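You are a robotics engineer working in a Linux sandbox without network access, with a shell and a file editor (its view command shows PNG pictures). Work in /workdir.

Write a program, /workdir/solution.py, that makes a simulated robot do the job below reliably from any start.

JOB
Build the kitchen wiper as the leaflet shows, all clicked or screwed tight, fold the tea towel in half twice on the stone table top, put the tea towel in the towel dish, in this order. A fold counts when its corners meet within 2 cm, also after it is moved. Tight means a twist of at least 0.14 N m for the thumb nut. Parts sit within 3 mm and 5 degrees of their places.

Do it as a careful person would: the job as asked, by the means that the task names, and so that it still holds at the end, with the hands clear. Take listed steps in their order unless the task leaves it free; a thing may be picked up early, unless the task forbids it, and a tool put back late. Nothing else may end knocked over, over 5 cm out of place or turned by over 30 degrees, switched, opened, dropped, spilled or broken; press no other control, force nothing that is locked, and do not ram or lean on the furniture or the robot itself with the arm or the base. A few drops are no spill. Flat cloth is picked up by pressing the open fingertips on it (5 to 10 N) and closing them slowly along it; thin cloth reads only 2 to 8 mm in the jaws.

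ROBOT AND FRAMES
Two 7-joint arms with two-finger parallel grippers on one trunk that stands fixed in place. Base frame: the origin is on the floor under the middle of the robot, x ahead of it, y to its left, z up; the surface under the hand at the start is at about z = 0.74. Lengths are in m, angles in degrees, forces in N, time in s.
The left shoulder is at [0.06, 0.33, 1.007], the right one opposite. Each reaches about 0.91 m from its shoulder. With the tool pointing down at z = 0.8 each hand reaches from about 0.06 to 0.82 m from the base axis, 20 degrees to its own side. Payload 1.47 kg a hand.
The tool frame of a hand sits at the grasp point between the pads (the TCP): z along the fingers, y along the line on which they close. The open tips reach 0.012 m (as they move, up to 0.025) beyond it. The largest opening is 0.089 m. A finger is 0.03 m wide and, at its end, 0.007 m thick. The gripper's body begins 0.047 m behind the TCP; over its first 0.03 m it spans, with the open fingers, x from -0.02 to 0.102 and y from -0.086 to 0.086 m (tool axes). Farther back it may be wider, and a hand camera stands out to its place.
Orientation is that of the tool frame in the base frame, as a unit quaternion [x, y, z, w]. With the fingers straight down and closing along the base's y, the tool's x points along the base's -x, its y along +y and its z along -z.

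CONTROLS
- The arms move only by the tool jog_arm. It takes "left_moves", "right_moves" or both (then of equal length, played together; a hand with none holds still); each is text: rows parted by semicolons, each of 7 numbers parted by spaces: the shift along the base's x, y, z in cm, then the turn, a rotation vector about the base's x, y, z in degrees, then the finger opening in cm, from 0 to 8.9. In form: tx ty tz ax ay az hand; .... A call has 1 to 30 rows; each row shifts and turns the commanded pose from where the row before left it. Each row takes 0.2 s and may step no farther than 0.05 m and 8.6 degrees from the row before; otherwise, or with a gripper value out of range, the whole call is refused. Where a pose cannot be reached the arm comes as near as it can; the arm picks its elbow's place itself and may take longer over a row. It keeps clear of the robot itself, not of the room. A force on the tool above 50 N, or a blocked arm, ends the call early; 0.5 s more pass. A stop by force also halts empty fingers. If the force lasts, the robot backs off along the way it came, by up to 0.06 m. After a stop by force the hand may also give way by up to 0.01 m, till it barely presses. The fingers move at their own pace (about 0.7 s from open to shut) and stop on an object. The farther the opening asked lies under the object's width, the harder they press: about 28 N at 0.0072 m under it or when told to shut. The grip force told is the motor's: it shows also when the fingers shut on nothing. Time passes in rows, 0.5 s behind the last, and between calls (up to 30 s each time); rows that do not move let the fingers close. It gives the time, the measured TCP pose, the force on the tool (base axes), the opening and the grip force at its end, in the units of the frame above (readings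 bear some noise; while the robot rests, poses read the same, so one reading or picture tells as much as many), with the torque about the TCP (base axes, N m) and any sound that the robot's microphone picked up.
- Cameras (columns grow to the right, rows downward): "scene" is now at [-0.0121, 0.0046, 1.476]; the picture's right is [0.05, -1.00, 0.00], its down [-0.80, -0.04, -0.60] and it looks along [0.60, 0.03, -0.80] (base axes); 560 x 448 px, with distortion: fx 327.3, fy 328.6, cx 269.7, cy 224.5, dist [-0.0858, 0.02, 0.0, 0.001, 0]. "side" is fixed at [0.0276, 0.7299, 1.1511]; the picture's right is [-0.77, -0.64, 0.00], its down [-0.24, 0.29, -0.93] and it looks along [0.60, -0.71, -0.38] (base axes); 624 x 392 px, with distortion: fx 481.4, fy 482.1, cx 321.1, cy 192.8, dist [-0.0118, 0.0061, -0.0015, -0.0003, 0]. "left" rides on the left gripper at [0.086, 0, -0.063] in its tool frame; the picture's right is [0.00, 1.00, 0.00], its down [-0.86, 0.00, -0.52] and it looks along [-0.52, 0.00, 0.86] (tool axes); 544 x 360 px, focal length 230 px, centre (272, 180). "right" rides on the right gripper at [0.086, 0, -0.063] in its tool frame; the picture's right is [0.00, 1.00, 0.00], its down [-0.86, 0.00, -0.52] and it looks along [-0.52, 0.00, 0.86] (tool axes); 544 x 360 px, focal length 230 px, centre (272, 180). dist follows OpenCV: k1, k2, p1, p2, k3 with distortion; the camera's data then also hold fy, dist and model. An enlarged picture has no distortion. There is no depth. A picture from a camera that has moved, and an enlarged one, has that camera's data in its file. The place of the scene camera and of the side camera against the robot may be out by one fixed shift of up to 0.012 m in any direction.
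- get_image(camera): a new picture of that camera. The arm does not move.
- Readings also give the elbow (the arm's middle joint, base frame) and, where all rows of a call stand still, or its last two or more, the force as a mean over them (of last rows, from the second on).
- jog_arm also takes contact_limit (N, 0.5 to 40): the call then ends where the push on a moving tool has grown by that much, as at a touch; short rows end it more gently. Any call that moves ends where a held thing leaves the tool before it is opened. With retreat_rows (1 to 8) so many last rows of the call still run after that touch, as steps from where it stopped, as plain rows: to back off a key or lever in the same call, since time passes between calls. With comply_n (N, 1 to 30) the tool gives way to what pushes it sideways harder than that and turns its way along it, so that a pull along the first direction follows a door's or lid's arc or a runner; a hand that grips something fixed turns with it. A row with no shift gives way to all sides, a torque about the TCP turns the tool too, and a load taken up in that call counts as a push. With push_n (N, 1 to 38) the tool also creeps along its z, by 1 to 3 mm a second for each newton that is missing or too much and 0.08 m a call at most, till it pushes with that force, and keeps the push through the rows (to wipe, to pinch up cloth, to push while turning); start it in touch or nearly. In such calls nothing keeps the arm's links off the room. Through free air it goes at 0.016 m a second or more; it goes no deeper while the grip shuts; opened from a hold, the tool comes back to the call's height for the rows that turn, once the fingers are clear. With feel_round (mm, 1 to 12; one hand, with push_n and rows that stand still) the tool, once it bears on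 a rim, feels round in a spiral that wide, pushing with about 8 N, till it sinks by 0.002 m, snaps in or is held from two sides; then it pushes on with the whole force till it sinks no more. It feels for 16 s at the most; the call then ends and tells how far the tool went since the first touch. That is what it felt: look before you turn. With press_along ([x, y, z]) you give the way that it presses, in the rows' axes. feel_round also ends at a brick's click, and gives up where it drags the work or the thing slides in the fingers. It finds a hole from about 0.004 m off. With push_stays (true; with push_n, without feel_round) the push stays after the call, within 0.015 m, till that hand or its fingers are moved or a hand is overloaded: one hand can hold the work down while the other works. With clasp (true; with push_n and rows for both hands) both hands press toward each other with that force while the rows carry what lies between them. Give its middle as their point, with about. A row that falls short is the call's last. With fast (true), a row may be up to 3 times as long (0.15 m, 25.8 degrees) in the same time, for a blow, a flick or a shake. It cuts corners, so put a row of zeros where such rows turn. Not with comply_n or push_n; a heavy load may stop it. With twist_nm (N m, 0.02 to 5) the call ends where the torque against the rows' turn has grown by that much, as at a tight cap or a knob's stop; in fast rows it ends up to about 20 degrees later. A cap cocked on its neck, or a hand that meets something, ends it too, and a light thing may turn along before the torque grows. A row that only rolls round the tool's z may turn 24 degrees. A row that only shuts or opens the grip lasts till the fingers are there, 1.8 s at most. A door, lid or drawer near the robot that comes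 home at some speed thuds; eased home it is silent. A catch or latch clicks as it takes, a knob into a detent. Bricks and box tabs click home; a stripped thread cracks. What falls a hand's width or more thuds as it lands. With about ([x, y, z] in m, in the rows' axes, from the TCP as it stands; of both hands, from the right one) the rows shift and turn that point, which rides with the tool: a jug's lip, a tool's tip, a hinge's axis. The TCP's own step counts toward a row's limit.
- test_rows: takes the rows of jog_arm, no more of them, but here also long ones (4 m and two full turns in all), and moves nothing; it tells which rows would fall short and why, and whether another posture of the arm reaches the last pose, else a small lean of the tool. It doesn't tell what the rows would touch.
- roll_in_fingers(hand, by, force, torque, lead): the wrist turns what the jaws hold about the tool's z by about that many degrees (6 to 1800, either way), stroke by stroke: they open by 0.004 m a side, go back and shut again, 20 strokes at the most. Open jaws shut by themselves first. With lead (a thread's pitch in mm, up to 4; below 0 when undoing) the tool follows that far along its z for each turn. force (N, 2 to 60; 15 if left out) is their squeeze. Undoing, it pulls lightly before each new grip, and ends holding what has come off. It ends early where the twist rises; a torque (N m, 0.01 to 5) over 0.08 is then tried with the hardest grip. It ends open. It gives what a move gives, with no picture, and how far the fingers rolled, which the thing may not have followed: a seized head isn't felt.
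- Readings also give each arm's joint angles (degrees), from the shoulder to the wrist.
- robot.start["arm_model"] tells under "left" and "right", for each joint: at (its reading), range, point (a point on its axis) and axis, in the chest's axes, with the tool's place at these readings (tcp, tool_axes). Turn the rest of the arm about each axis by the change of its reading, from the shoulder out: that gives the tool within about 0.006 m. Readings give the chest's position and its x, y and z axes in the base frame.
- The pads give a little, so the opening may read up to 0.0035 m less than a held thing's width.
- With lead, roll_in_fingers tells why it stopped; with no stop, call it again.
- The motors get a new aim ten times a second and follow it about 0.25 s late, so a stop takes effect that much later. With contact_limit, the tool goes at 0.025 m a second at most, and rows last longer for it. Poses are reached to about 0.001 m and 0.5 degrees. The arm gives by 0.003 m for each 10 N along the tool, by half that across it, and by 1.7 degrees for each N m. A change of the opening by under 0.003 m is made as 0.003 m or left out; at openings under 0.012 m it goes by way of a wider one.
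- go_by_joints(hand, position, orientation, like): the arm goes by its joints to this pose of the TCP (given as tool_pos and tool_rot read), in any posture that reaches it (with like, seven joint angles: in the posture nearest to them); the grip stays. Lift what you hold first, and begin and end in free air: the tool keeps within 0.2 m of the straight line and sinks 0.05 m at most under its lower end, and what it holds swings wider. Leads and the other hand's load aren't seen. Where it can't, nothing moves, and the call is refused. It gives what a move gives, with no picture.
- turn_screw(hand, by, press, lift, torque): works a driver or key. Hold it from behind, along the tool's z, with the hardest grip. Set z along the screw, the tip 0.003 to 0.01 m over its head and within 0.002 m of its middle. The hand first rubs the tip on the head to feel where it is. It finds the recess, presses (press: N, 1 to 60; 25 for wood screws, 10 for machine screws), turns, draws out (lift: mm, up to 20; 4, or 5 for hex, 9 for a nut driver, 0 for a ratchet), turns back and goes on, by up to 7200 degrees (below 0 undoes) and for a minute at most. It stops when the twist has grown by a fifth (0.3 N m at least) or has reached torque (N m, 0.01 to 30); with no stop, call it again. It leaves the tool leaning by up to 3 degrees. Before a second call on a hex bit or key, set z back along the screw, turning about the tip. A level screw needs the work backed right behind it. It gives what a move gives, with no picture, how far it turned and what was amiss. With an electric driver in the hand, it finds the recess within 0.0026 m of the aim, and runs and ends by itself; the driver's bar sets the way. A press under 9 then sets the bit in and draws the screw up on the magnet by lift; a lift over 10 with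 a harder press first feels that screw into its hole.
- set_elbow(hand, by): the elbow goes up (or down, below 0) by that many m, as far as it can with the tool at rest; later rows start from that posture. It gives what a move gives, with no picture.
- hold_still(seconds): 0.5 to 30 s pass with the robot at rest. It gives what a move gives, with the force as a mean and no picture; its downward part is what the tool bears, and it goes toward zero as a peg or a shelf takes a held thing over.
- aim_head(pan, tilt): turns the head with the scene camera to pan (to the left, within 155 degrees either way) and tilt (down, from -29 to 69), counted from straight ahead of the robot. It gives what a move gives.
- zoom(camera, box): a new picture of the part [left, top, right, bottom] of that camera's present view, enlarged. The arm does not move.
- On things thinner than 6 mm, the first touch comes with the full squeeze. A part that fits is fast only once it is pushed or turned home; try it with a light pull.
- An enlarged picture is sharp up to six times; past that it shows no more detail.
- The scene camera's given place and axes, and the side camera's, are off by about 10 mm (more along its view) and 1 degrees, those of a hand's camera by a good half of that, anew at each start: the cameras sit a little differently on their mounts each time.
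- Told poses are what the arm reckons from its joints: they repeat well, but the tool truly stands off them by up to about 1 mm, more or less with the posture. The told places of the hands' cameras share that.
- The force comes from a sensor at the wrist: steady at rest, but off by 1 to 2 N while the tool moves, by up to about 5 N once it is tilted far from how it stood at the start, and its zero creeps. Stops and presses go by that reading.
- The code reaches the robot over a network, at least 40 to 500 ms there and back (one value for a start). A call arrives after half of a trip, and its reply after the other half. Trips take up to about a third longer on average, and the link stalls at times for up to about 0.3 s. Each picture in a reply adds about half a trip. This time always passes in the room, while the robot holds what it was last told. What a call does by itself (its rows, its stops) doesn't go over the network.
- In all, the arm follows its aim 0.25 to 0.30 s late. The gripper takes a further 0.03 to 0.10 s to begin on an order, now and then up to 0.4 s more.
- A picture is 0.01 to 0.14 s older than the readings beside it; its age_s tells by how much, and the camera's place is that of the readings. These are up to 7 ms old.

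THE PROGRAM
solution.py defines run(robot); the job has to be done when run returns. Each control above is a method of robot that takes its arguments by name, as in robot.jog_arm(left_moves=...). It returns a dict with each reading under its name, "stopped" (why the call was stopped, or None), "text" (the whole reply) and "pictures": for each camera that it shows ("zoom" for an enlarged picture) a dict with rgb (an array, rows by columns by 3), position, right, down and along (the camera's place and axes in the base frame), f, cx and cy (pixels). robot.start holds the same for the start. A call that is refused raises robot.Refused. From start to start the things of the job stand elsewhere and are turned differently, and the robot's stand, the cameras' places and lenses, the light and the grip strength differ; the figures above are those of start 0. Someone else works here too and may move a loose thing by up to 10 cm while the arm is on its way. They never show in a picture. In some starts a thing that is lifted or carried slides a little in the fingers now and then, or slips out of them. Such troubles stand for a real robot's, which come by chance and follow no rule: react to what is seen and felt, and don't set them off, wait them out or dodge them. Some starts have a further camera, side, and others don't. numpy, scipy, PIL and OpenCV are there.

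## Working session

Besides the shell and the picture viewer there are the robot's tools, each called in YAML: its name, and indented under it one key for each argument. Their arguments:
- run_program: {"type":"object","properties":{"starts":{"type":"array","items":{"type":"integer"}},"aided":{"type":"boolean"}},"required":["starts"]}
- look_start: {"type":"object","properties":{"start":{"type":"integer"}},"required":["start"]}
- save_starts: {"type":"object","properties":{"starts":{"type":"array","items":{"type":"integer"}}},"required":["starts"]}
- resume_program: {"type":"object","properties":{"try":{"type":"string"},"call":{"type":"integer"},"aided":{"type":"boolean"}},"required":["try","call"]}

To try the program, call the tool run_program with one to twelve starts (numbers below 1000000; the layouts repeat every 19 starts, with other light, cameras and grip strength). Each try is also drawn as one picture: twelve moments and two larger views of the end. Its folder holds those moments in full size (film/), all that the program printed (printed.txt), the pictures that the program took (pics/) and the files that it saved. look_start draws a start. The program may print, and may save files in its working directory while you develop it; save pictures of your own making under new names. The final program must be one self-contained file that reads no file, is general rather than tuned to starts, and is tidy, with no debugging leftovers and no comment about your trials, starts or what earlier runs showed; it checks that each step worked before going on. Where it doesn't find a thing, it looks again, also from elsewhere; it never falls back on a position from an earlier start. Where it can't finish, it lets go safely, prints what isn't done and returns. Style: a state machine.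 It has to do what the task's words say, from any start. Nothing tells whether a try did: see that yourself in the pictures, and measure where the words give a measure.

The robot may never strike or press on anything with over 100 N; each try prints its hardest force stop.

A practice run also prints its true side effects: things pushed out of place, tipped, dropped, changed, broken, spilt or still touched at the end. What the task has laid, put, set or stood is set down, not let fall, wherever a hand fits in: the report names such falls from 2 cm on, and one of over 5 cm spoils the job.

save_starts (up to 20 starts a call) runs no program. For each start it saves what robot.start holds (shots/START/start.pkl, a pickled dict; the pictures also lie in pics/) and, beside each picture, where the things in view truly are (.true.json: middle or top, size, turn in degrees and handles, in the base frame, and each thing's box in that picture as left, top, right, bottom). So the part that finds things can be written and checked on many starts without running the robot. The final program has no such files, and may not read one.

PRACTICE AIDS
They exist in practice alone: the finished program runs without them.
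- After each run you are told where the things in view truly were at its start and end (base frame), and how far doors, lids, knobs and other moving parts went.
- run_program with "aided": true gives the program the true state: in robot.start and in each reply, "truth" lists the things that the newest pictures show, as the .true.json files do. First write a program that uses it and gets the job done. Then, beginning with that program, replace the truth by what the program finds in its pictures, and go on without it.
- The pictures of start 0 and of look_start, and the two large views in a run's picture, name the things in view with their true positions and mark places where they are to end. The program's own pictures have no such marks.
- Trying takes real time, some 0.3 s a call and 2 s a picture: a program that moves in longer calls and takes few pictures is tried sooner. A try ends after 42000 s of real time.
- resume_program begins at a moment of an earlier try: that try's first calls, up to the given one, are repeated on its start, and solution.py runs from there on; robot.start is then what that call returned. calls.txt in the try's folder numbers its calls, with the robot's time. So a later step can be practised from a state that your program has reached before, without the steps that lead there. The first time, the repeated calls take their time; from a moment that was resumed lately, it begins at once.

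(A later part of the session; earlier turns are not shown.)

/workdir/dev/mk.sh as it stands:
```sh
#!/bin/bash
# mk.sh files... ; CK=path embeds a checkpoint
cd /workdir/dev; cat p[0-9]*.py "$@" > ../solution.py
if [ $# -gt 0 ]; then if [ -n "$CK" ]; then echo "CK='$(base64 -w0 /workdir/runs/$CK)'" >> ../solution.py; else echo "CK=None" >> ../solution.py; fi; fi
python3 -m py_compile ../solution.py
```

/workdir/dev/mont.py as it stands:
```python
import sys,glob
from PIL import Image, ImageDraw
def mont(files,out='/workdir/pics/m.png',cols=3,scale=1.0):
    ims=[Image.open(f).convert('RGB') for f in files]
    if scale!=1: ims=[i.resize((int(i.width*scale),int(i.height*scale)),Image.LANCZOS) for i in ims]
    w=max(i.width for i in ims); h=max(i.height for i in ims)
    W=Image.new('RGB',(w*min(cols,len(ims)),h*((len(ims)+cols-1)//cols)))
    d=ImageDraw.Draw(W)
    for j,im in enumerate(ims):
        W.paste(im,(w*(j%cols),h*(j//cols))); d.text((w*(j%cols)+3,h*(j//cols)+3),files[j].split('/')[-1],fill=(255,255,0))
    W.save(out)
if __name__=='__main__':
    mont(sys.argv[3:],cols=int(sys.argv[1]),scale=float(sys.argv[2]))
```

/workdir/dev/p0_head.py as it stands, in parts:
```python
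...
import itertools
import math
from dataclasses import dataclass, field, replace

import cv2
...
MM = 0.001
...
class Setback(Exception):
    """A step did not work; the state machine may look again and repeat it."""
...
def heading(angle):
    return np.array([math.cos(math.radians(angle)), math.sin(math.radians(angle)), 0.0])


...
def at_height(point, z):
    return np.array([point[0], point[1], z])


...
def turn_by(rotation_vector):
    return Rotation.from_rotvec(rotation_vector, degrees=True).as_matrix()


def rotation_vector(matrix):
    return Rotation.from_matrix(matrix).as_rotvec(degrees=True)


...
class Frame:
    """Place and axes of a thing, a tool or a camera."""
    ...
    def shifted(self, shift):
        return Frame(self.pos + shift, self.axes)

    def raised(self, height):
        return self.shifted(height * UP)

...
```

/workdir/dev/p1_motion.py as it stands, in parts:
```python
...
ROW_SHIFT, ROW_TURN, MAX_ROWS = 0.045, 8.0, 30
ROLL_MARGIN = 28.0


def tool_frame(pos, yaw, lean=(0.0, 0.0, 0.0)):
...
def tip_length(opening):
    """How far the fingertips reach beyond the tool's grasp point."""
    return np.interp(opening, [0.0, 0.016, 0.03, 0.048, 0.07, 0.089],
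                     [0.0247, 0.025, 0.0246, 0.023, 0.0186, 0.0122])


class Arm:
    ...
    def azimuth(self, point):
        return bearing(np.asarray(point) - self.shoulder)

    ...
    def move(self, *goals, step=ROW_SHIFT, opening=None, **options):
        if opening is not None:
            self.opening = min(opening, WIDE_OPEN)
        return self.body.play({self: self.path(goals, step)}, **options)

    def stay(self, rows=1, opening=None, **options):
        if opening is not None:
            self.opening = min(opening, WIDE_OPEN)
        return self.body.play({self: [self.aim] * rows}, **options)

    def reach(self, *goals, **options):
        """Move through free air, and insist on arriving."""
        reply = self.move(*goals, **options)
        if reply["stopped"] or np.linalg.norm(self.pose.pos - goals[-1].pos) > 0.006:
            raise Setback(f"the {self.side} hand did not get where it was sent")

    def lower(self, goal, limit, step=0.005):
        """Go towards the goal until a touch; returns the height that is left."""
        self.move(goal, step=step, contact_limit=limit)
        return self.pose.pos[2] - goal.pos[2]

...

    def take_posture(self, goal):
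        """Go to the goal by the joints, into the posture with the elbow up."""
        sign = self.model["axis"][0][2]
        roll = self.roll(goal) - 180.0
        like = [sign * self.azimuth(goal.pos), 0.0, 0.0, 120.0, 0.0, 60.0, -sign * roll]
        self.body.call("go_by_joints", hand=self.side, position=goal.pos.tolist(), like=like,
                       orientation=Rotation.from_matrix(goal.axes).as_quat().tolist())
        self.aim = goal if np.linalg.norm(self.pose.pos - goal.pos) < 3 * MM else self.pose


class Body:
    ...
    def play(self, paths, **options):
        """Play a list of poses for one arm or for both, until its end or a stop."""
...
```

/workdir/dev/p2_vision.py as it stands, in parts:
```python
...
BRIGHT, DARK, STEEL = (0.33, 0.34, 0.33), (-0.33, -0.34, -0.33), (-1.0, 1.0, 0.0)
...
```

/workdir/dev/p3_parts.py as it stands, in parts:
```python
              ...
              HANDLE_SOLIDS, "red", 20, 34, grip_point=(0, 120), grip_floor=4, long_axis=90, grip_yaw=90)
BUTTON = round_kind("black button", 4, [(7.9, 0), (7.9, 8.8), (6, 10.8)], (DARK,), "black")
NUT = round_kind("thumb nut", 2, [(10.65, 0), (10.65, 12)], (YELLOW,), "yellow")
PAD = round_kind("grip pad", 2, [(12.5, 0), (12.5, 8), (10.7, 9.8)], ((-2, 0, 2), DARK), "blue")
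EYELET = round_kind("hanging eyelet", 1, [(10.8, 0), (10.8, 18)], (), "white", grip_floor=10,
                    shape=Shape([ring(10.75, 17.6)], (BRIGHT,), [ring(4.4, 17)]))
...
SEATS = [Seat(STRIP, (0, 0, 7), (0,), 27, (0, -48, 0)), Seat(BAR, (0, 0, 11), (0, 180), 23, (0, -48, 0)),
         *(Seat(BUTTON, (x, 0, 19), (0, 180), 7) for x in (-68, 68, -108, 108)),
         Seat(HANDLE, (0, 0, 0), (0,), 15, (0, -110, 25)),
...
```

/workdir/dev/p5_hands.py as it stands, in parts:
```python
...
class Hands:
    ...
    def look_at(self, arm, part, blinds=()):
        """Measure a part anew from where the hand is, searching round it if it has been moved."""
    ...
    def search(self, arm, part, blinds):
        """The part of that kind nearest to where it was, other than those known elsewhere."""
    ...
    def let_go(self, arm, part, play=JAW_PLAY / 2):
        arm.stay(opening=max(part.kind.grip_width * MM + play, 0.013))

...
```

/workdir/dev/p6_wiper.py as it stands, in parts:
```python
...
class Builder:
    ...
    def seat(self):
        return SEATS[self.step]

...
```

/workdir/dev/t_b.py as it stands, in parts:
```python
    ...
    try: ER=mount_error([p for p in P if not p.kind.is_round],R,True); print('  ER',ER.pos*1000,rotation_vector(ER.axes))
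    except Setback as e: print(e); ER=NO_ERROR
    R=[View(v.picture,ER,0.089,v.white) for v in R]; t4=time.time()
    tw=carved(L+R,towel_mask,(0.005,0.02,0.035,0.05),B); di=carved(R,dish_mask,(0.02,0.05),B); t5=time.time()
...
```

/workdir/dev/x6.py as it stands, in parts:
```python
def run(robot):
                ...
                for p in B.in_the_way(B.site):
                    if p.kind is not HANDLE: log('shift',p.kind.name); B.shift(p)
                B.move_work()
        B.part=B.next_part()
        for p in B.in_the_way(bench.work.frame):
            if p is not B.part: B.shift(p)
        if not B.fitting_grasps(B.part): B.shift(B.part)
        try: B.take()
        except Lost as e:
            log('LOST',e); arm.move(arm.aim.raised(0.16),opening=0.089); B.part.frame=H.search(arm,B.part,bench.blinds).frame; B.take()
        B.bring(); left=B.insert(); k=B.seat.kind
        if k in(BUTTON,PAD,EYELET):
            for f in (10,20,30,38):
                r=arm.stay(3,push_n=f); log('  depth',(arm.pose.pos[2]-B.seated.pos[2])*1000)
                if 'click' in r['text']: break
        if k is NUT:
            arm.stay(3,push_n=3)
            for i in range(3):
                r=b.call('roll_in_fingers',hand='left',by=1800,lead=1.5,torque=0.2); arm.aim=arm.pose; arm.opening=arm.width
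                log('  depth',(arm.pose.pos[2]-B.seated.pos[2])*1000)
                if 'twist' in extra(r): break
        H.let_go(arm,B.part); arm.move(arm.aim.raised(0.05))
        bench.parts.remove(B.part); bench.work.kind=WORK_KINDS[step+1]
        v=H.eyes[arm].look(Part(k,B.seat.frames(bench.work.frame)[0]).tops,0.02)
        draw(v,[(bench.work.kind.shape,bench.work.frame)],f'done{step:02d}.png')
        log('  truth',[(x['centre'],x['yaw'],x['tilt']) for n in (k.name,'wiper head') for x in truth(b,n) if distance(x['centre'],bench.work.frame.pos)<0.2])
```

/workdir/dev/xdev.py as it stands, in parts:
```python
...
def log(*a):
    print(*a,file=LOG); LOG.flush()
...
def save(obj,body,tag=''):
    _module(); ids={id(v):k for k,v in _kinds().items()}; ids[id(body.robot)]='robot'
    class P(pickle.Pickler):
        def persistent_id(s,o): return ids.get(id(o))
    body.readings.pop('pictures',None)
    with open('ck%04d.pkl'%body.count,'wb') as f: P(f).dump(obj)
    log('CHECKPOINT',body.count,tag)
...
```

View /workdir/pics/m.png

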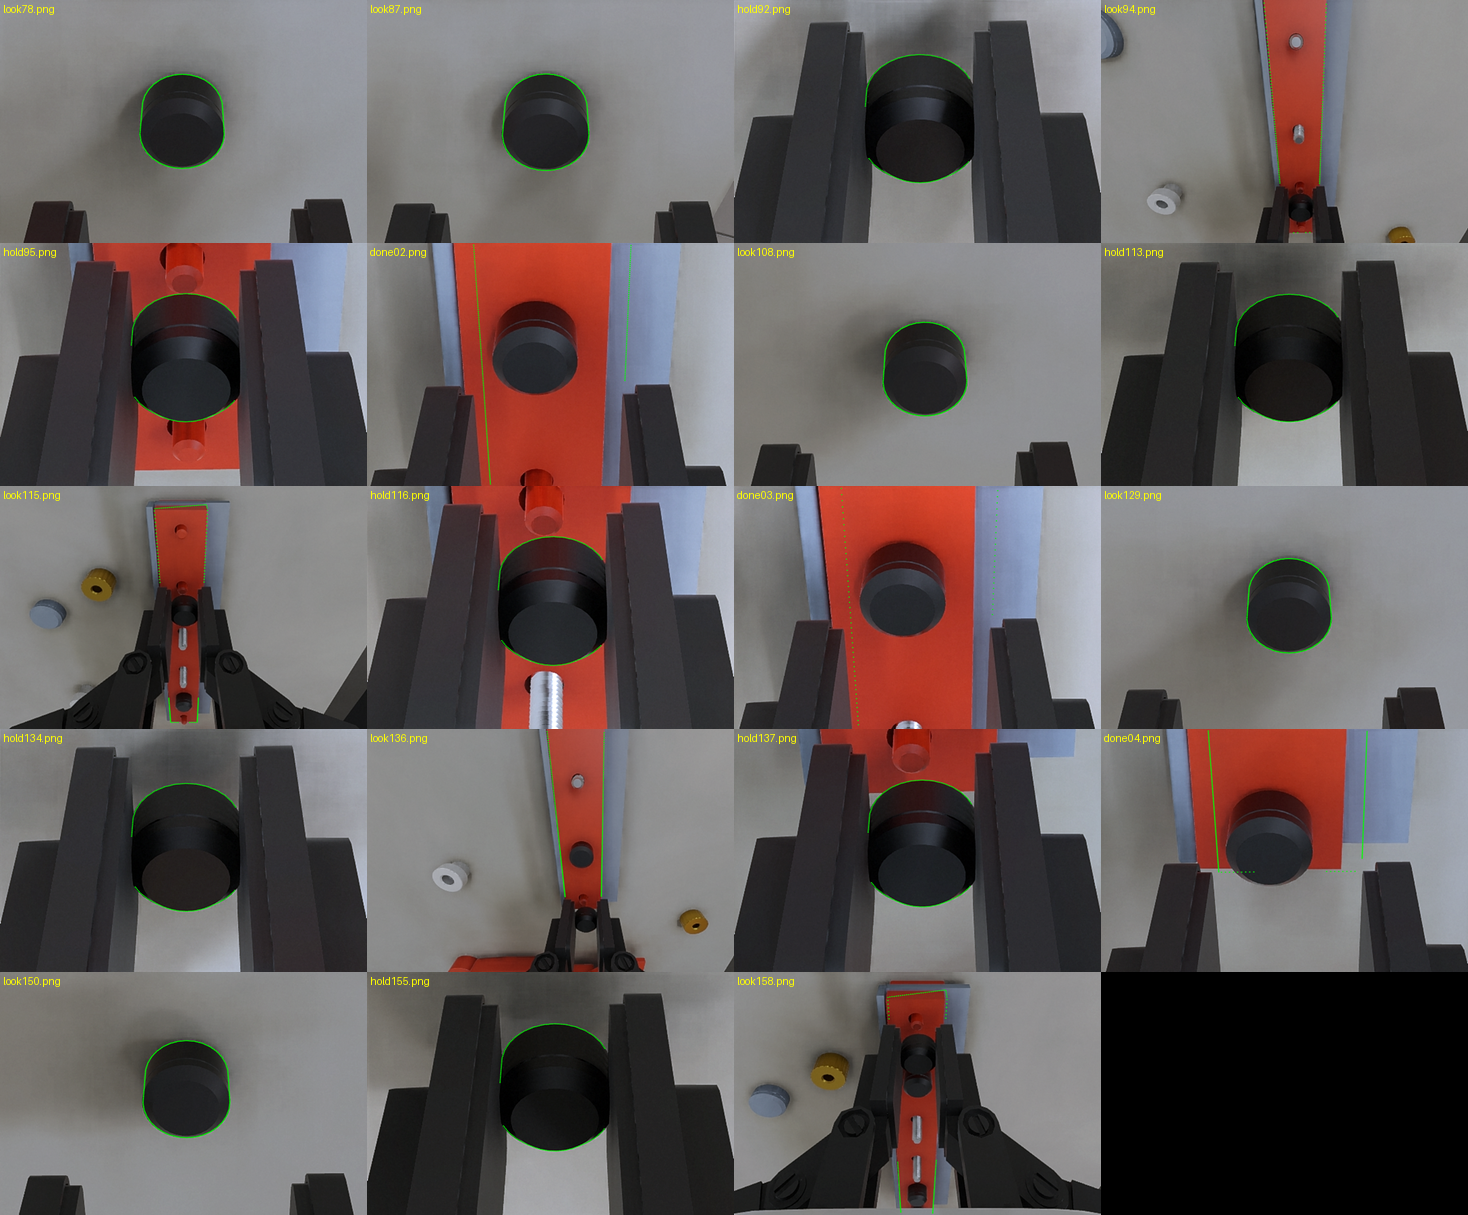

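```bash
cd /workdir/dev; python3 - <<'E'
s=open('p1_motion.py').read()
s=s.replace('''            raise Setback(f"the {self.side} hand did not get where it was sent")
''','''            raise Setback(f"the {self.side} hand did not get where it was sent")
        pose = self.pose
        self.aim = Frame(self.aim.pos + 0.3 * (pose.pos - self.aim.pos),
                         turn_by(0.3 * rotation_vector(pose.axes @ self.aim.axes.T)) @ self.aim.axes)
''')
s=s.replace('''    def take_posture(self, goal):''','''    def push(self, force, before=0.0, rows=3, **options):
        """Push along the fingers. The arm stretches outwards under a load, so it is drawn in."""
        inwards = -STRETCH * (force - before) * heading(self.azimuth(self.aim.pos))
        poses = [self.aim.shifted(inwards * row / rows) for row in range(1, rows + 1)]
        return self.body.play({self: poses}, push_n=force, **options)

    def back_off(self, height):
        """Rise from a push, which leaves the commanded pose an unknown way under the tool."""
        goal = self.pose.raised(height)
        self.move(self.aim.raised(height))
        self.aim = self.pose
        if goal.pos[2] - self.pose.pos[2] > 3 * MM:
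            self.move(goal)

    def take_posture(self, goal):''')
s=s.replace('''ROLL_MARGIN = 28.0
''','''ROLL_MARGIN = 28.0
STRETCH = 0.00012
''')
open('p1_motion.py','w').write(s)
s=open('p3_parts.py').read()
s=s.replace("(x, 0, 19), (0, 180), 7)","(x, 0, 19), (90, 270), 7)")
s=s.replace('''(DARK,), "black")''','''(DARK,), "black", grip_floor=2)''')
open('p3_parts.py','w').write(s)
s=open('p6_wiper.py').read()
s+='''
    def push_till_snap(self, forces):
        for before, force in zip((0, *forces), forces):
            if re.search("heard:.*(snap|click)", self.arm.push(force, before)["text"]):
                return True
            log("  depth", (self.arm.pose.pos[2] - self.seated.pos[2]) * 1000)
        return False

    def press_home(self):
        """Push the held part on; unless it snaps in, press on its top with shut fingers."""
        arm, kind = self.arm, self.part.kind
        snapped = self.push_till_snap((10,))
        self.hands.let_go(arm, self.part)
        over = Frame(arm.pose.pos, self.seated.axes)
        top = self.bench.work.frame.pos[2] + (self.seat.place[2] + kind.height) * MM + tip_length(0.0)
        arm.back_off(0.03)
        if not snapped:
            arm.reach(Frame(at_height(over.pos, top + 0.012), over.axes))
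            arm.stay(opening=0.0)
            log("  top", arm.lower(Frame(at_height(over.pos, top - 0.002), over.axes), 4, 0.003) * 1000 - 2)
            snapped = self.push_till_snap((14, 22, 30, 38))
            log("  pressed", (arm.pose.pos[2] - top) * 1000)
            arm.back_off(0.03)
        return snapped
'''
open('p6_wiper.py','w').write(s)
s=open('p0_head.py').read()
s=s.replace("import math\n","import math\nimport re\n")
open('p0_head.py','w').write(s)
s=open('x6.py').read()
a=s.index("        if k in(BUTTON"); c=s.index("        if k is NUT")
s=s[:a]+"        if k in(BUTTON,PAD,EYELET): log('  snapped',B.press_home())\n"+s[c:]
s=s.replace("        H.let_go(arm,B.part); arm.move(arm.aim.raised(0.05))\n","        if k not in(BUTTON,PAD,EYELET): H.let_go(arm,B.part); arm.back_off(0.05)\n")
s=s.replace("        v=H.eyes","        H.look_at(arm,bench.work); log('  after',bench.work.merit)\n        v=H.eyes")
s=s.replace("            arm.stay(3,push_n=3)\n","            save((b,bench,H,B),b,'nut'); arm.stay(3,push_n=3)\n")
open('x6.py','w').write(s)
E
CK=015_start16/ck0106.pkl ./mk.sh xdev.py x6.py
```

```text
(no output)
```

resume_program:
  try: "015_start16"
  call: 106
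  aided: true

```text
start 16: the program crashed; ended at 360 s after 119 calls; force stops 0; side effects: wiper nut2 is still touched; picture: runs/016_start16/film.png
truly, at the start (base frame, m): wiper head middle [0.45, 0.135, 0.757], turned -90.0 degrees; rubber strip middle [0.38, 0.081, 0.746], turned -83.0 degrees; clamp bar middle [0.63, 0.113, 0.744], turned -94.0 degrees; wiper handle middle [0.503, 0.353, 0.754], turned -90.0 degrees; black button middle [0.355, 0.54, 0.745], turned -107.0 degrees; black button middle [0.357, 0.403, 0.745], turned 57.0 degrees; black button middle [0.556, 0.456, 0.745], turned 22.0 degrees; black button middle [0.388, 0.476, 0.745], turned 69.0 degrees; thumb nut middle [0.349, 0.28, 0.746], turned 142.0 degrees; thumb nut middle [0.514, 0.075, 0.746], turned 85.0 degrees; grip pad middle [0.621, -0.039, 0.745], turned 74.0 degrees; grip pad middle [0.562, 0.107, 0.745], turned 92.0 degrees; hanging eyelet middle [0.559, 0.222, 0.749], turned 80.0 degrees; tea towel middle [0.545, -0.135, 0.755], its own corners [[0.497, -0.034, 0.741], [0.465, -0.105, 0.741], [0.609, -0.286, 0.741], [0.666, -0.107, 0.741]], 41% lying open; stone table top top [0.64, 0.0, 0.74], turned -90.0 degrees; towel dish top [0.495, -0.45, 0.744], turned -111.0 degrees
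truly, at the end (base frame, m): wiper head middle [0.427, 0.16, 0.757], turned -90.0 degrees; rubber strip middle [0.423, 0.159, 0.753], turned -90.0 degrees; clamp bar middle [0.428, 0.16, 0.755], turned -90.0 degrees; wiper handle middle [0.521, 0.158, 0.754], turned -90.0 degrees; black button middle [0.427, 0.052, 0.765], turned -178.0 degrees; black button middle [0.428, 0.228, 0.765], turned 16.0 degrees; black button middle [0.427, 0.092, 0.765], turned -28.0 degrees; black button middle [0.428, 0.268, 0.765], turned 38.0 degrees; thumb nut middle [0.349, 0.28, 0.746], turned 142.0 degrees; thumb nut middle [0.514, 0.074, 0.746], turned 86.0 degrees; grip pad middle [0.621, -0.039, 0.745], turned 74.0 degrees; grip pad middle [0.562, 0.107, 0.745], turned 92.0 degrees; hanging eyelet middle [0.559, 0.222, 0.749], turned 80.0 degrees; tea towel middle [0.545, -0.135, 0.755], its own corners [[0.497, -0.034, 0.741], [0.465, -0.105, 0.741], [0.609, -0.286, 0.741], [0.666, -0.107, 0.741]], 41% lying open; stone table top top [0.64, 0.0, 0.74], turned -90.0 degrees; towel dish top [0.495, -0.45, 0.744], turned -111.0 degrees
Traceback (most recent call last):
  File "solution.py", line 1661, in run
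    try: B.take()
         ~~~~~~^^
  File "solution.py", line 1455, in take
    self.arm.reach(self.arm.aim.raised(0.01), step=0.01)
    ~~~~~~~~~~~~~~^^^^^^^^^^^^^^^^^^^^^^^^^^^^^^^^^^^^^^
  File "solution.py", line 220, in reach
    raise Setback(f"the {self.side} hand did not get where it was sent")
<run_path>.Setback: the left hand did not get where it was sent
```

```bash
cd /workdir; grep -v zoom runs/016_start16/log.txt | cut -c1-200 | awk 'NR>8 && NR<32 || NR>62' ; cd dev; python3 mont.py 4 0.45 $(ls -tr ../runs/016_start16/{look,hold}*.png | tail -20)
```

```text
114 t202.2 jog_ l 28  [0.4491 0.0645 0.805 ] y-179.3 l0.0 F [-0.4  0.1  0.1] Tz 0.01 g 0.0156 20.0 
  work 0.97 [ 3.013  -0.4957  0.    ] -0.44
  hold black button 0.98 [-0.2595  0.0065  0.124 ] [-0.0165  0.0276  0.047 ]
117 t204.1 jog_ l 1  [0.4513 0.0644 0.8023] y-179.8 l0.0 F [-0.4  0.1  0.1] Tz 0.01 g 0.0156 20.4 
118 t205.3 jog_ l 2  [0.4513 0.0643 0.7962] y-179.8 l0.0 F [-0.2  0.1  0.2] Tz 0.02 g 0.0156 19.7 
119 t206.3 jog_ l 1  [0.4527 0.0653 0.7964] y-179.8 l0.0 F [-0.5  0.2  0.1] Tz 0.02 g 0.0156 20.2 
  off [ 0.516   0.1302 10.4074] [-0.0004 -0.0105  0.0967]
120 t208.0 jog_ l 6 {'contact_limit': 5} [0.4527 0.065  0.7918] y-179.8 l0.0 F [-0.5  0.   0.2] Tz 0.02 g 0.0156 20.2 stopped in row 4 (left hand): TOUCH
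  left 5.807384102532454 [ 0.516  -0.1698  5.8074]
121 t209.4 jog_ l 3 {'push_n': 10} [0.4529 0.0652 0.7878] y-179.8 l0.3 F [-1.3  0.5  6.2] Tz 0.02 g 0.0156 19.9 
  depth 1.80738410253245
122 t211.0 jog_ l 1  [0.4528 0.0653 0.7879] y-179.8 l0.3 F [-0.3  0.2  0.1] Tz 0.01 g 0.0228 0.0 
123 t212.0 jog_ l 1  [0.4517 0.0661 0.8149] y-179.8 l0.3 F [-0.6  0.  -0.1] Tz 0.01 g 0.0228 0.0 
124 t213.0 jog_ l 1  [0.4527 0.0647 0.8187] y-179.8 l0.4 F [-0.2  0.1  0. ] Tz 0.0 g 0.0228 0.1 
125 t214.0 jog_ l 1  [0.4527 0.0654 0.8068] y-179.8 l0.4 F [-0.3  0.1  0.3] Tz 0.01 g 0.0228 0.1 
126 t215.2 jog_ l 1  [0.4527 0.0651 0.8071] y-179.8 l0.4 F [-0.2  0.1  0.3] Tz 0.02 g 0.0 23.2 
127 t217.2 jog_ l 5 {'contact_limit': 4} [0.4531 0.0649 0.7957] y-179.8 l0.4 F [-0.6  0.2  0.8] Tz 0.01 g 0.0 21.8 stopped in row 5 (left hand): TOUCH
  top 1.1999999999999806
128 t218.6 jog_ l 3 {'push_n': 14} [0.4535 0.0643 0.7952] y-179.8 l0.2 F [-3.5  2.6 14.6] Tz 0.01 g 0.0 22.2 
  depth 9.207384102532522
129 t220.0 jog_ l 3 {'push_n': 22} [0.4537 0.0641 0.7949] y-179.8 l0.6 F [-4.3  2.9 21. ] Tz 0.01 g 0.0 21.9 
  depth 8.907384102532557
130 t221.4 jog_ l 3 {'push_n': 30} [0.4539 0.0639 0.7938] y-179.9 l0.6 F [-6.9  4.1 30.4] Tz 0.03 g 0.0 21.8 heard: snap
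  top 1.1999999999999806
156 t258.1 jog_ l 3 {'push_n': 14} [0.4535 0.241  0.7951] y-179.9 l0.4 F [-3.6  0.2 14.2] Tz 0.02 g 0.0 21.6 
  depth 9.456843708585572
157 t259.5 jog_ l 3 {'push_n': 22} [0.4539 0.241  0.7949] y-179.8 l0.6 F [-4.2  1.1 21.5] Tz 0.02 g 0.0 21.9 
  depth 9.256843708585594
158 t260.9 jog_ l 3 {'push_n': 30} [0.4541 0.2409 0.7939] y-179.8 l0.7 F [-6.   1.8 29.4] Tz 0.01 g 0.0 21.9 heard: snap
  pressed -0.5999999999999339
159 t261.9 jog_ l 1  [0.4488 0.242  0.8095] y-179.8 l0.3 F [-0.2  0.4  0.3] Tz 0.01 g 0.0 22.1 
160 t262.9 jog_ l 1  [0.4539 0.2408 0.8233] y-179.8 l0.5 F [-0.5  0.3 -0.2] Tz 0.01 g 0.0 21.8 
  snapped True
  after 0.9441624365482234
  truth [([0.454, 0.201, 0.765], 17.0, 0), ([0.454, 0.065, 0.765], -27.0, 0), ([0.454, 0.241, 0.765], 39.0, 0), ([0.454, 0.133, 0.757], -90.0, 0)]
CHECKPOINT 162 
STEP 5 black button
163 t267.8 jog_ l 13  [0.3534 0.5397 0.8115] y-110.2 l0.3 F [-0.2  0.2  0.2] Tz 0.02 g 0.0288 0.0 
165 t269.3 jog_ l 1  [0.3547 0.5387 0.8038] y-110.4 l0.2 F [-0.3  0.2  0.1] Tz 0.02 g 0.0288 0.1 
166 t271.7 jog_ l 8 {'contact_limit': 5} [0.3545 0.5391 0.7664] y-110.4 l0.3 F [-0.2  0.2  0.2] Tz 0.02 g 0.0288 0.1 
167 t272.9 jog_ l 1  [0.3546 0.5393 0.7666] y-109.8 l0.3 F [-0.4  0.1  0.3] Tz 0.02 g 0.0159 20.0 
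168 t274.1 jog_ l 2  [0.3544 0.539  0.7771] y-109.7 l0.3 F [-0.3  0.3  0.2] Tz 0.01 g 0.0159 20.2 
  hold black button 0.96 [ 0.7316  0.1921 -0.6128] [0.0647 0.015  0.0082]
170 t281.4 jog_ l 30  [0.4543 0.0229 0.8034] y-179.8 l0.6 F [-0.1  0.5  0.2] Tz 0.01 g 0.0159 19.5 
171 t283.0 jog_ l 4  [0.4542 0.0232 0.8037] y-179.8 l0.5 F [-0.2  0.4  0.1] Tz 0.01 g 0.0159 20.4 
  work 1.0 [0.4866 0.2418 0.    ] -0.14
  hold black button 0.99 [-0.045   0.088   0.5165] [0.0383 0.0804 0.0085]
174 t284.9 jog_ l 1  [0.4555 0.0236 0.8026] y179.9 l0.3 F [0.2 1.1 0.2] Tz 0.02 g 0.0159 19.5 
175 t286.1 jog_ l 2  [0.4548 0.0236 0.7956] y179.9 l0.4 F [-0.3  0.   0.3] Tz 0.02 g 0.0159 20.0 
176 t287.1 jog_ l 1  [0.4536 0.025  0.7955] y179.9 l0.5 F [-0.4  0.3  0.4] Tz 0.02 g 0.0159 20.8 
  off [-0.2024  0.4332  9.9949] [-0.3557 -0.3244 -0.0175]
177 t289.1 jog_ l 6 {'contact_limit': 5} [0.4535 0.0242 0.7869] y179.9 l0.6 F [-1.2  1.3  4.6] Tz 0.02 g 0.0159 20.3 
  left 1.3949468130641804 [-0.3024 -0.3668  1.3949]
178 t290.5 jog_ l 3 {'push_n': 10} [0.4538 0.0242 0.7868] y179.9 l0.7 F [-2.   1.7  9.4] Tz 0.02 g 0.0159 20.2 
  depth 1.2949468130641906
179 t292.1 jog_ l 1  [0.4537 0.0242 0.7869] y179.9 l0.7 F [-0.2  0.4  0.2] Tz 0.01 g 0.0219 0.0 
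180 t293.1 jog_ l 1  [0.452  0.0258 0.8118] y179.9 l0.3 F [-0.5  0.5  0.3] Tz 0.03 g 0.0219 0.1 
181 t294.1 jog_ l 1  [0.4548 0.0238 0.8169] y179.9 l0.7 F [ 0.   0.2 -0.1] Tz 0.01 g 0.0219 0.2 
182 t295.1 jog_ l 1  [0.4543 0.0234 0.8067] y179.9 l0.3 F [-0.3  0.1  0.3] Tz 0.02 g 0.0219 0.1 
183 t296.5 jog_ l 1  [0.4541 0.0237 0.8064] y179.9 l0.4 F [-0.3  0.2  0.4] Tz 0.02 g 0.0 21.4 
184 t298.4 jog_ l 5 {'contact_limit': 4} [0.4545 0.0242 0.7957] y179.9 l0.4 F [-0.6  0.3  0.8] Tz 0.02 g 0.0 22.5 stopped in row 5 (left hand): TOUCH
  top 1.1999999999999806
185 t299.8 jog_ l 3 {'push_n': 14} [0.4549 0.0237 0.7953] y179.9 l0.4 F [-2.8  3.  14.3] Tz 0.02 g 0.0 22.4 
  depth 9.794946813064143
186 t301.2 jog_ l 3 {'push_n': 22} [0.4552 0.0233 0.7951] y179.9 l0.5 F [-3.5  3.1 20.5] Tz 0.02 g 0.0 22.3 
  depth 9.594946813064166
187 t302.6 jog_ l 3 {'push_n': 30} [0.4555 0.0229 0.7939] y179.9 l0.6 F [-5.5  4.5 29.8] Tz 0.03 g 0.0 22.0 heard: snap
  pressed -0.5999999999999339
188 t303.6 jog_ l 1  [0.4513 0.0258 0.8064] y179.9 l0.0 F [-0.3  0.4 -0.1] Tz 0.02 g 0.0 21.8 
189 t304.6 jog_ l 1  [0.4558 0.0228 0.8249] y179.9 l0.6 F [-0.5  0.3  0.1] Tz 0.01 g 0.0 22.3 
  snapped True
  after 1.0
  truth [([0.455, 0.023, 0.765], -178.0, 0), ([0.455, 0.199, 0.765], 17.0, 0), ([0.455, 0.063, 0.765], -27.0, 0), ([0.454, 0.239, 0.765], 39.0, 0), ([0.455, 0.131, 0.757], -90.0, 0)]
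CHECKPOINT 191 
STEP 6 wiper handle
site 1.04 [0.427 0.16  0.74 ] -90 from [0.4552 0.131  0.74  ] -90
192 t310.1 jog_ l 7  [0.4547 0.1314 0.8282] y-179.7 l0.1 F [-0.3  0.2 -0.1] Tz 0.02 g 0.0672 0.0 
194 t311.6 jog_ l 1  [0.4551 0.1311 0.82  ] y-179.7 l0.0 F [-0.3  0.3  0.1] Tz 0.03 g 0.0672 0.0 
195 t313.9 jog_ l 8 {'contact_limit': 5} [0.4551 0.1309 0.7836] y-179.7 l0.0 F [-0.3  0.1  0.4] Tz 0.02 g 0.0672 0.1 
196 t315.7 jog_ l 1  [0.455  0.1307 0.7839] y-179.7 l0.0 F [-0.4  0.1  0.5] Tz 0.07 g 0.0537 27.3 
197 t318.3 jog_ l 9  [0.4271 0.1599 0.7946] y-179.7 l0.0 F [-0.4  0.2 -1.5] Tz 0.02 g 0.0537 27.2 
198 t319.7 jog_ l 3 {'contact_limit': 4} [0.4274 0.1599 0.7842] y179.8 l0.1 F [-0.5  0.  -1.6] Tz 0.03 g 0.0537 27.5 
199 t320.9 jog_ l 1  [0.4275 0.1598 0.7844] y179.8 l0.0 F [-0.5  0.   0.4] Tz 0.03 g 0.0603 0.1 
200 t322.1 jog_ l 2  [0.4267 0.1599 0.8289] y179.8 l0.0 F [-0.6  0.3  0. ] Tz 0.02 g 0.0603 0.0 
201 t324.4 jog_ l 7  [0.5295 0.3515 0.8142] y179.8 l0.0 F [-0.5 -0.1  0. ] Tz 0.02 g 0.0477 0.1 
203 t325.8 jog_ l 1  [0.5299 0.3519 0.8054] y179.8 l0.0 F [-0.3  0.1  0.3] Tz 0.02 g 0.0477 0.1 
204 t328.2 jog_ l 8 {'contact_limit': 5} [0.5295 0.352  0.7683] y179.8 l0.1 F [-0.5  0.1  0.2] Tz 0.02 g 0.0471 0.1 
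205 t329.9 jog_ l 1  [0.5297 0.352  0.7686] y179.8 l0.1 F [-0.8  0.3  0.5] Tz 0.02 g 0.0339 27.1 
206 t331.1 jog_ l 2  [0.5294 0.3519 0.7795] y179.8 l0.0 F [-0.4 -0.1 -0.4] Tz 0.02 g 0.0339 26.9 
  hold wiper handle 0.94 [-0.428  -0.2664 -0.2343] [ 0.014  -0.1669  0.1677]
208 t335.8 jog_ l 17  [0.4366 0.1593 0.8213] y-179.7 l0.1 F [-0.5  0.  -0.4] Tz 0.01 g 0.0339 27.1 
  work 1.0 [ 0.302  -0.2536  0.    ] -0.39
210 t339.5 jog_ l 12  [0.5478 0.1577 0.7965] y179.9 l0.1 F [-0.3 -0.1 -0.3] Tz 0.02 g 0.0339 27.3 
  hold wiper handle 0.92 [-0.2474 -0.5696 -0.3968] [ 0.0376 -0.1493  0.0501]
212 t341.0 jog_ l 1  [0.5484 0.1582 0.7939] y179.9 l0.0 F [-0.3  0.1 -0.4] Tz 0.03 g 0.0339 27.7 
213 t342.2 jog_ l 2  [0.5482 0.1582 0.7873] y179.9 l0.0 F [-0.5  0.  -0.2] Tz 0.02 g 0.0339 27.4 
214 t343.2 jog_ l 1  [0.5478 0.1583 0.7865] y179.8 l0.6 F [-0.4  0.  -0.5] Tz 0.02 g 0.0339 26.9 
  off [-0.1653 -0.2701 17.6238] [ 0.0523 -0.257  -0.055 ]
215 t346.0 jog_ l 10 {'contact_limit': 5} [0.5474 0.1582 0.7689] y179.8 l0.1 F [-1.2  0.3  2. ] Tz 0.0 g 0.0339 27.8 
  left 0.023790333302132517 [-0.5653 -0.3701  0.0238]
216 t347.2 jog_ l 1  [0.5472 0.1581 0.7677] y179.8 l0.7 F [-0.5  0.   0.3] Tz 0.02 g 0.0399 0.0 
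217 t348.4 jog_ l 2  [0.5471 0.1588 0.8174] y179.9 l0.7 F [-0.6  0.1 -0.1] Tz 0.03 g 0.0399 0.1 
  after 0.940677966101695
  truth [([0.521, 0.158, 0.754], -90.0, 0), ([0.427, 0.16, 0.757], -90.0, 0)]
CHECKPOINT 219 
STEP 7 thumb nut
220 t352.6 jog_ l 7  [0.5134 0.074  0.8114] y170.2 l0.2 F [-0.4 -0.1  0.4] Tz 0.02 g 0.0339 0.0 
222 t354.3 jog_ l 1  [0.5138 0.0748 0.8033] y169.6 l0.2 F [-0.3  0.3  0.5] Tz 0.03 g 0.0339 0.0 
223 t356.7 jog_ l 8 {'contact_limit': 5} [0.514  0.0745 0.7658] y170.0 l0.1 F [-0.2  0.2  0.4] Tz 0.03 g 0.0339 0.0 
224 t358.4 jog_ l 1  [0.514  0.0749 0.7662] y170.0 l0.1 F [-0.4  0.   0.4] Tz 0.02 g 0.0219 27.9 
225 t359.9 jog_ l 2  [0.5139 0.0745 0.7769] y170.0 l0.1 F [-0.8  0.6  1.4] Tz 0.03 g 0.0111 0.1 stopped in row 2 (left hand): the held thing left the tool; the commanded pose is now the measured one
```

View /workdir/pics/m.png

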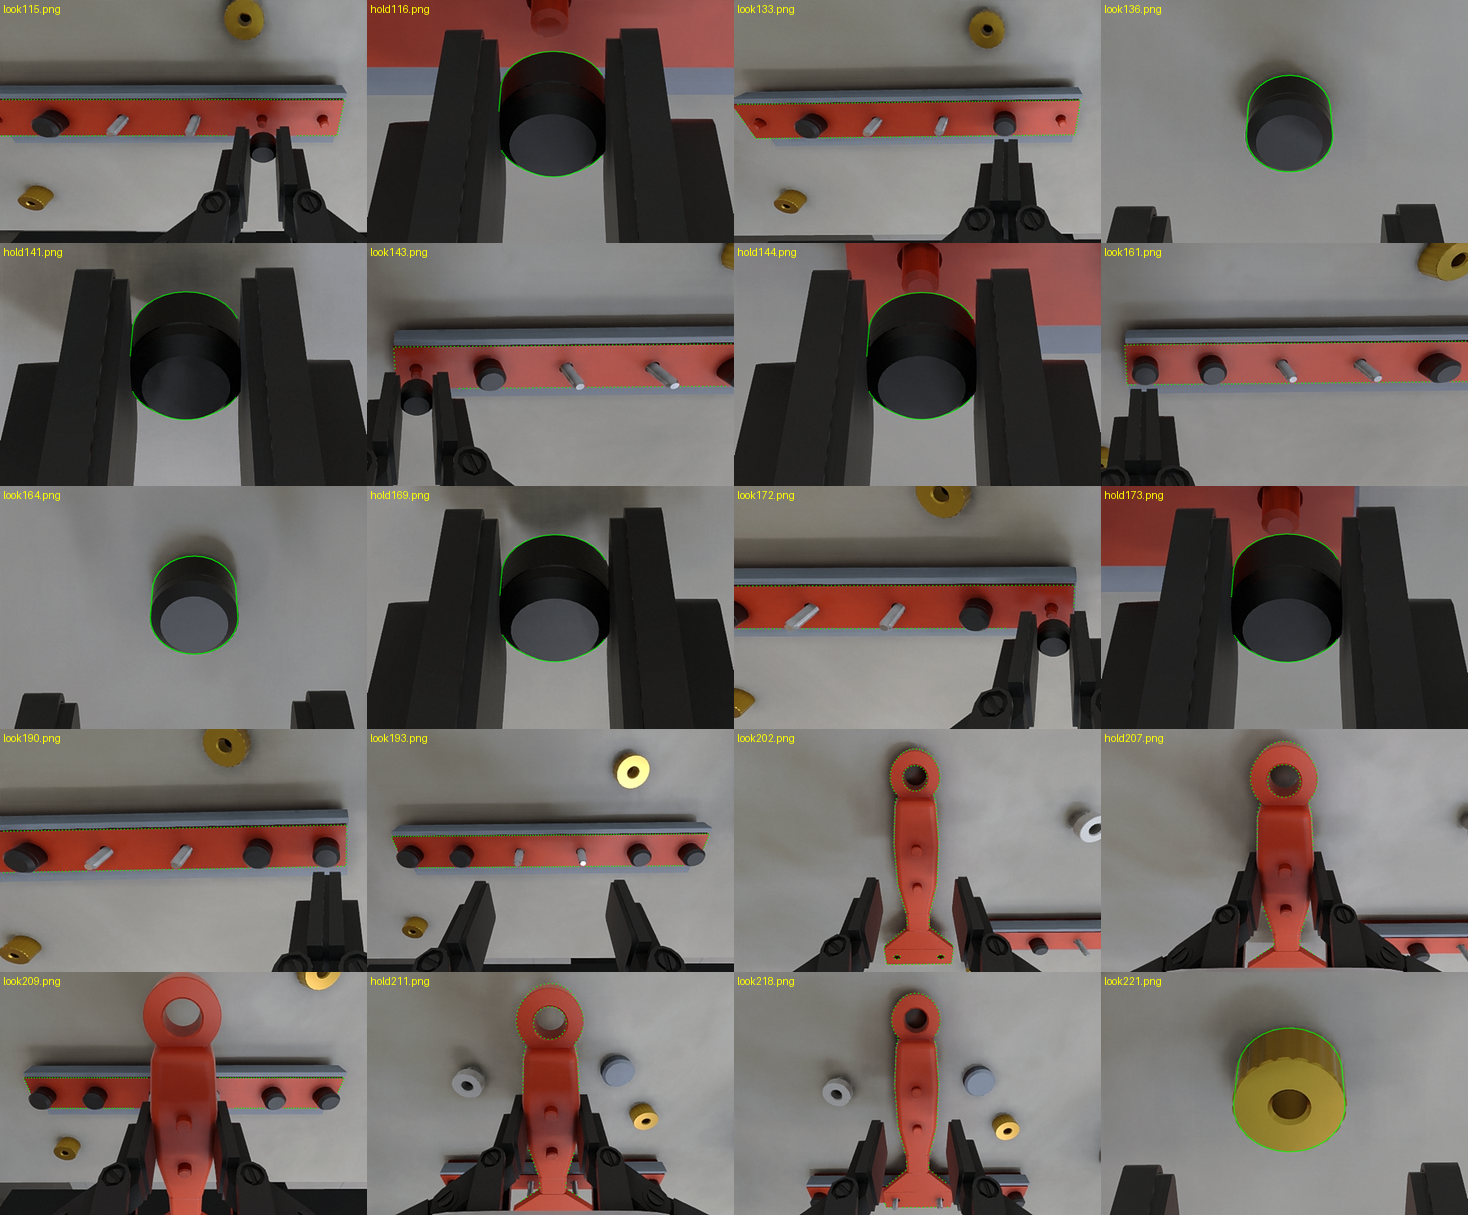

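```bash
cd /workdir/dev; python3 - <<'E'
s=open('x6.py').read()
s=s.replace("except Lost as e:\n            log('LOST',e); arm.move(","except Setback as e:\n            log('LOST',e); H.let_go(arm,B.part,0.013); arm.move(")
open('x6.py','w').write(s)
E
CK=016_start16/ck0219.pkl ./mk.sh xdev.py x6.py
```

```text
(no output)
```

resume_program:
  try: "016_start16"
  call: 219
  aided: true

```text
start 16: the program crashed; ended at 572 s after 24 calls; force stops 0; side effects: none; picture: runs/017_start16/film.png
truly, at the start (base frame, m): wiper head middle [0.45, 0.135, 0.757], turned -90.0 degrees; rubber strip middle [0.38, 0.081, 0.746], turned -83.0 degrees; clamp bar middle [0.63, 0.113, 0.744], turned -94.0 degrees; wiper handle middle [0.503, 0.353, 0.754], turned -90.0 degrees; black button middle [0.355, 0.54, 0.745], turned -107.0 degrees; black button middle [0.357, 0.403, 0.745], turned 57.0 degrees; black button middle [0.556, 0.456, 0.745], turned 22.0 degrees; black button middle [0.388, 0.476, 0.745], turned 69.0 degrees; thumb nut middle [0.349, 0.28, 0.746], turned 142.0 degrees; thumb nut middle [0.514, 0.075, 0.746], turned 85.0 degrees; grip pad middle [0.621, -0.039, 0.745], turned 74.0 degrees; grip pad middle [0.562, 0.107, 0.745], turned 92.0 degrees; hanging eyelet middle [0.559, 0.222, 0.749], turned 80.0 degrees; tea towel middle [0.545, -0.135, 0.755], its own corners [[0.497, -0.034, 0.741], [0.465, -0.105, 0.741], [0.609, -0.286, 0.741], [0.666, -0.107, 0.741]], 41% lying open; stone table top top [0.64, 0.0, 0.74], turned -90.0 degrees; towel dish top [0.495, -0.45, 0.744], turned -111.0 degrees
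truly, at the end (base frame, m): wiper head middle [0.438, 0.204, 0.757], turned 66.0 degrees; rubber strip middle [0.442, 0.203, 0.753], turned 66.0 degrees; clamp bar middle [0.437, 0.204, 0.755], turned 66.0 degrees; wiper handle middle [0.351, 0.238, 0.755], turned 68.0 degrees; black button middle [0.481, 0.303, 0.765], turned -22.0 degrees; black button middle [0.41, 0.142, 0.765], turned 173.0 degrees; black button middle [0.465, 0.266, 0.765], turned 129.0 degrees; black button middle [0.394, 0.105, 0.765], turned -165.0 degrees; thumb nut middle [0.639, 0.177, 0.746], turned -30.0 degrees; thumb nut middle [0.428, 0.182, 0.77], turned -110.0 degrees; grip pad middle [0.621, -0.039, 0.745], turned 74.0 degrees; grip pad middle [0.149, 0.109, 0.051], turned 153.0 degrees; hanging eyelet middle [0.505, -0.015, 0.749], turned 77.0 degrees; tea towel middle [0.545, -0.135, 0.755], its own corners [[0.497, -0.034, 0.741], [0.465, -0.105, 0.741], [0.609, -0.286, 0.741], [0.666, -0.107, 0.741]], 41% lying open; stone table top top [0.64, 0.0, 0.74], turned -90.0 degrees; towel dish top [0.495, -0.45, 0.744], turned -111.0 degrees
Traceback (most recent call last):
  File "solution.py", line 1674, in run
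    H.look_at(arm,bench.work); log('  after',bench.work.merit)
    ~~~~~~~~~^^^^^^^^^^^^^^^^
  File "solution.py", line 1196, in look_at
    found = self.search(arm, part, blinds)
  File "solution.py", line 1208, in search
    raise Lost(f"the {part.kind.name} is no longer where it was")
<run_path>.Lost: the wiper is no longer where it was
```

```bash
cd /workdir; grep -v zoom runs/017_start16/log.txt | cut -c1-420
```

```text
CHECKPOINT 219 
STEP 7 thumb nut
220 t352.6 jog_ l 7  [0.513  0.0737 0.8113] y170.0 l0.0 F [-0.5  0.   0.2] Tz 0.02 g 0.0339 0.1 
222 t354.3 jog_ l 1  [0.5147 0.0746 0.8033] y170.0 l0.2 F [-0.2  0.   0.4] Tz 0.03 g 0.0339 0.1 
223 t356.7 jog_ l 8 {'contact_limit': 5} [0.5138 0.0741 0.7663] y170.0 l0.1 F [-0.2  0.   0.3] Tz 0.02 g 0.0339 0.1 
224 t358.4 jog_ l 1  [0.5149 0.0741 0.7662] y170.0 l0.2 F [-0.3  0.   0.2] Tz 0.02 g 0.0219 26.7 
225 t359.6 jog_ l 2  [0.5139 0.0745 0.7759] y170.0 l0.2 F [-0.3  0.   0. ] Tz 0.02 g 0.0219 27.7 
  hold thumb nut 0.91 [ 1.5085 -0.1824 -0.1715] [-0.0127  0.1225 -0.0057]
227 t363.7 jog_ l 14  [0.4269 0.1824 0.8123] y179.8 l0.3 F [-0.4  0.  -0.2] Tz 0.02 g 0.0219 27.6 
  work 0.9 [0.4222 0.3266 0.    ] -0.19
  hold thumb nut 0.91 [ 0.2265  0.2103 -0.0705] [ 0.1223  0.2056 -0.0306]
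230 t365.6 jog_ l 1  [0.4273 0.1833 0.81  ] y179.3 l0.3 F [-0.4 -0.1 -0.1] Tz 0.03 g 0.0219 27.9 
231 t366.8 jog_ l 2  [0.4274 0.1833 0.8037] y179.3 l0.3 F [-0.2  0.1 -0.2] Tz 0.02 g 0.0219 27.9 
232 t367.9 jog_ l 1  [0.4271 0.1821 0.8033] y179.3 l0.6 F [-0.3  0.1 -0.1] Tz 0.02 g 0.0219 28.1 
  off [ 0.2433 -0.8945 13.3418] [-0.1202  0.2448 -0.1299]
233 t369.7 jog_ l 8 {'contact_limit': 5} [0.4271 0.1826 0.7964] y179.3 l0.5 F [-0.3  0.2 -0.2] Tz 0.01 g 0.0219 27.2 stopped in row 6 (left hand): TOUCH
  left 6.441813897203553 [ 0.2433 -0.3945  6.4418]
CHECKPOINT 233 nut
234 t371.1 jog_ l 3 {'push_n': 3} [0.4272 0.1825 0.7964] y179.3 l0.5 F [-1.3  0.6  2.9] Tz 0.02 g 0.0219 27.9 
235 t430.9 roll l 1 {'by': 1800, 'lead': 1.5, 'torque': 0.2} [0.4265 0.1824 0.7926] y-1.1 l1.1 F [-0.1  0.   0.2] Tz 0.03 g 0.0336 0.1 fingers rolled: 1080.0 | strokes: 7
  depth 2.6418138972035266
236 t499.5 roll l 1 {'by': 1800, 'lead': 1.5, 'torque': 0.2} [0.4256 0.1829 0.7904] y-1.0 l0.3 F [-0.3 -0.2  0.2] Tz 0.03 g 0.0324 0.0 fingers rolled: 1080.0 | strokes: 7
  depth 0.4418138972035468
237 t567.1 roll l 1 {'by': 1800, 'lead': 1.5, 'torque': 0.2} [0.4263 0.1816 0.7894] y-0.3 l0.2 F [-0.4  0.   0.1] Tz 0.03 g 0.0315 0.0 heard: thud | fingers rolled: 900.0 | strokes: 8
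  depth -0.5581861027964541
238 t568.6 jog_ l 1  [0.4255 0.1819 0.7889] y-0.3 l0.2 F [-0.7  0.1  0.3] Tz 0.03 g 0.0276 0.1 
239 t569.8 jog_ l 2  [0.4255 0.1816 0.8388] y-0.3 l0.3 F [-0.1  0.2 -0.1] Tz 0.02 g 0.0276 0.1 
```

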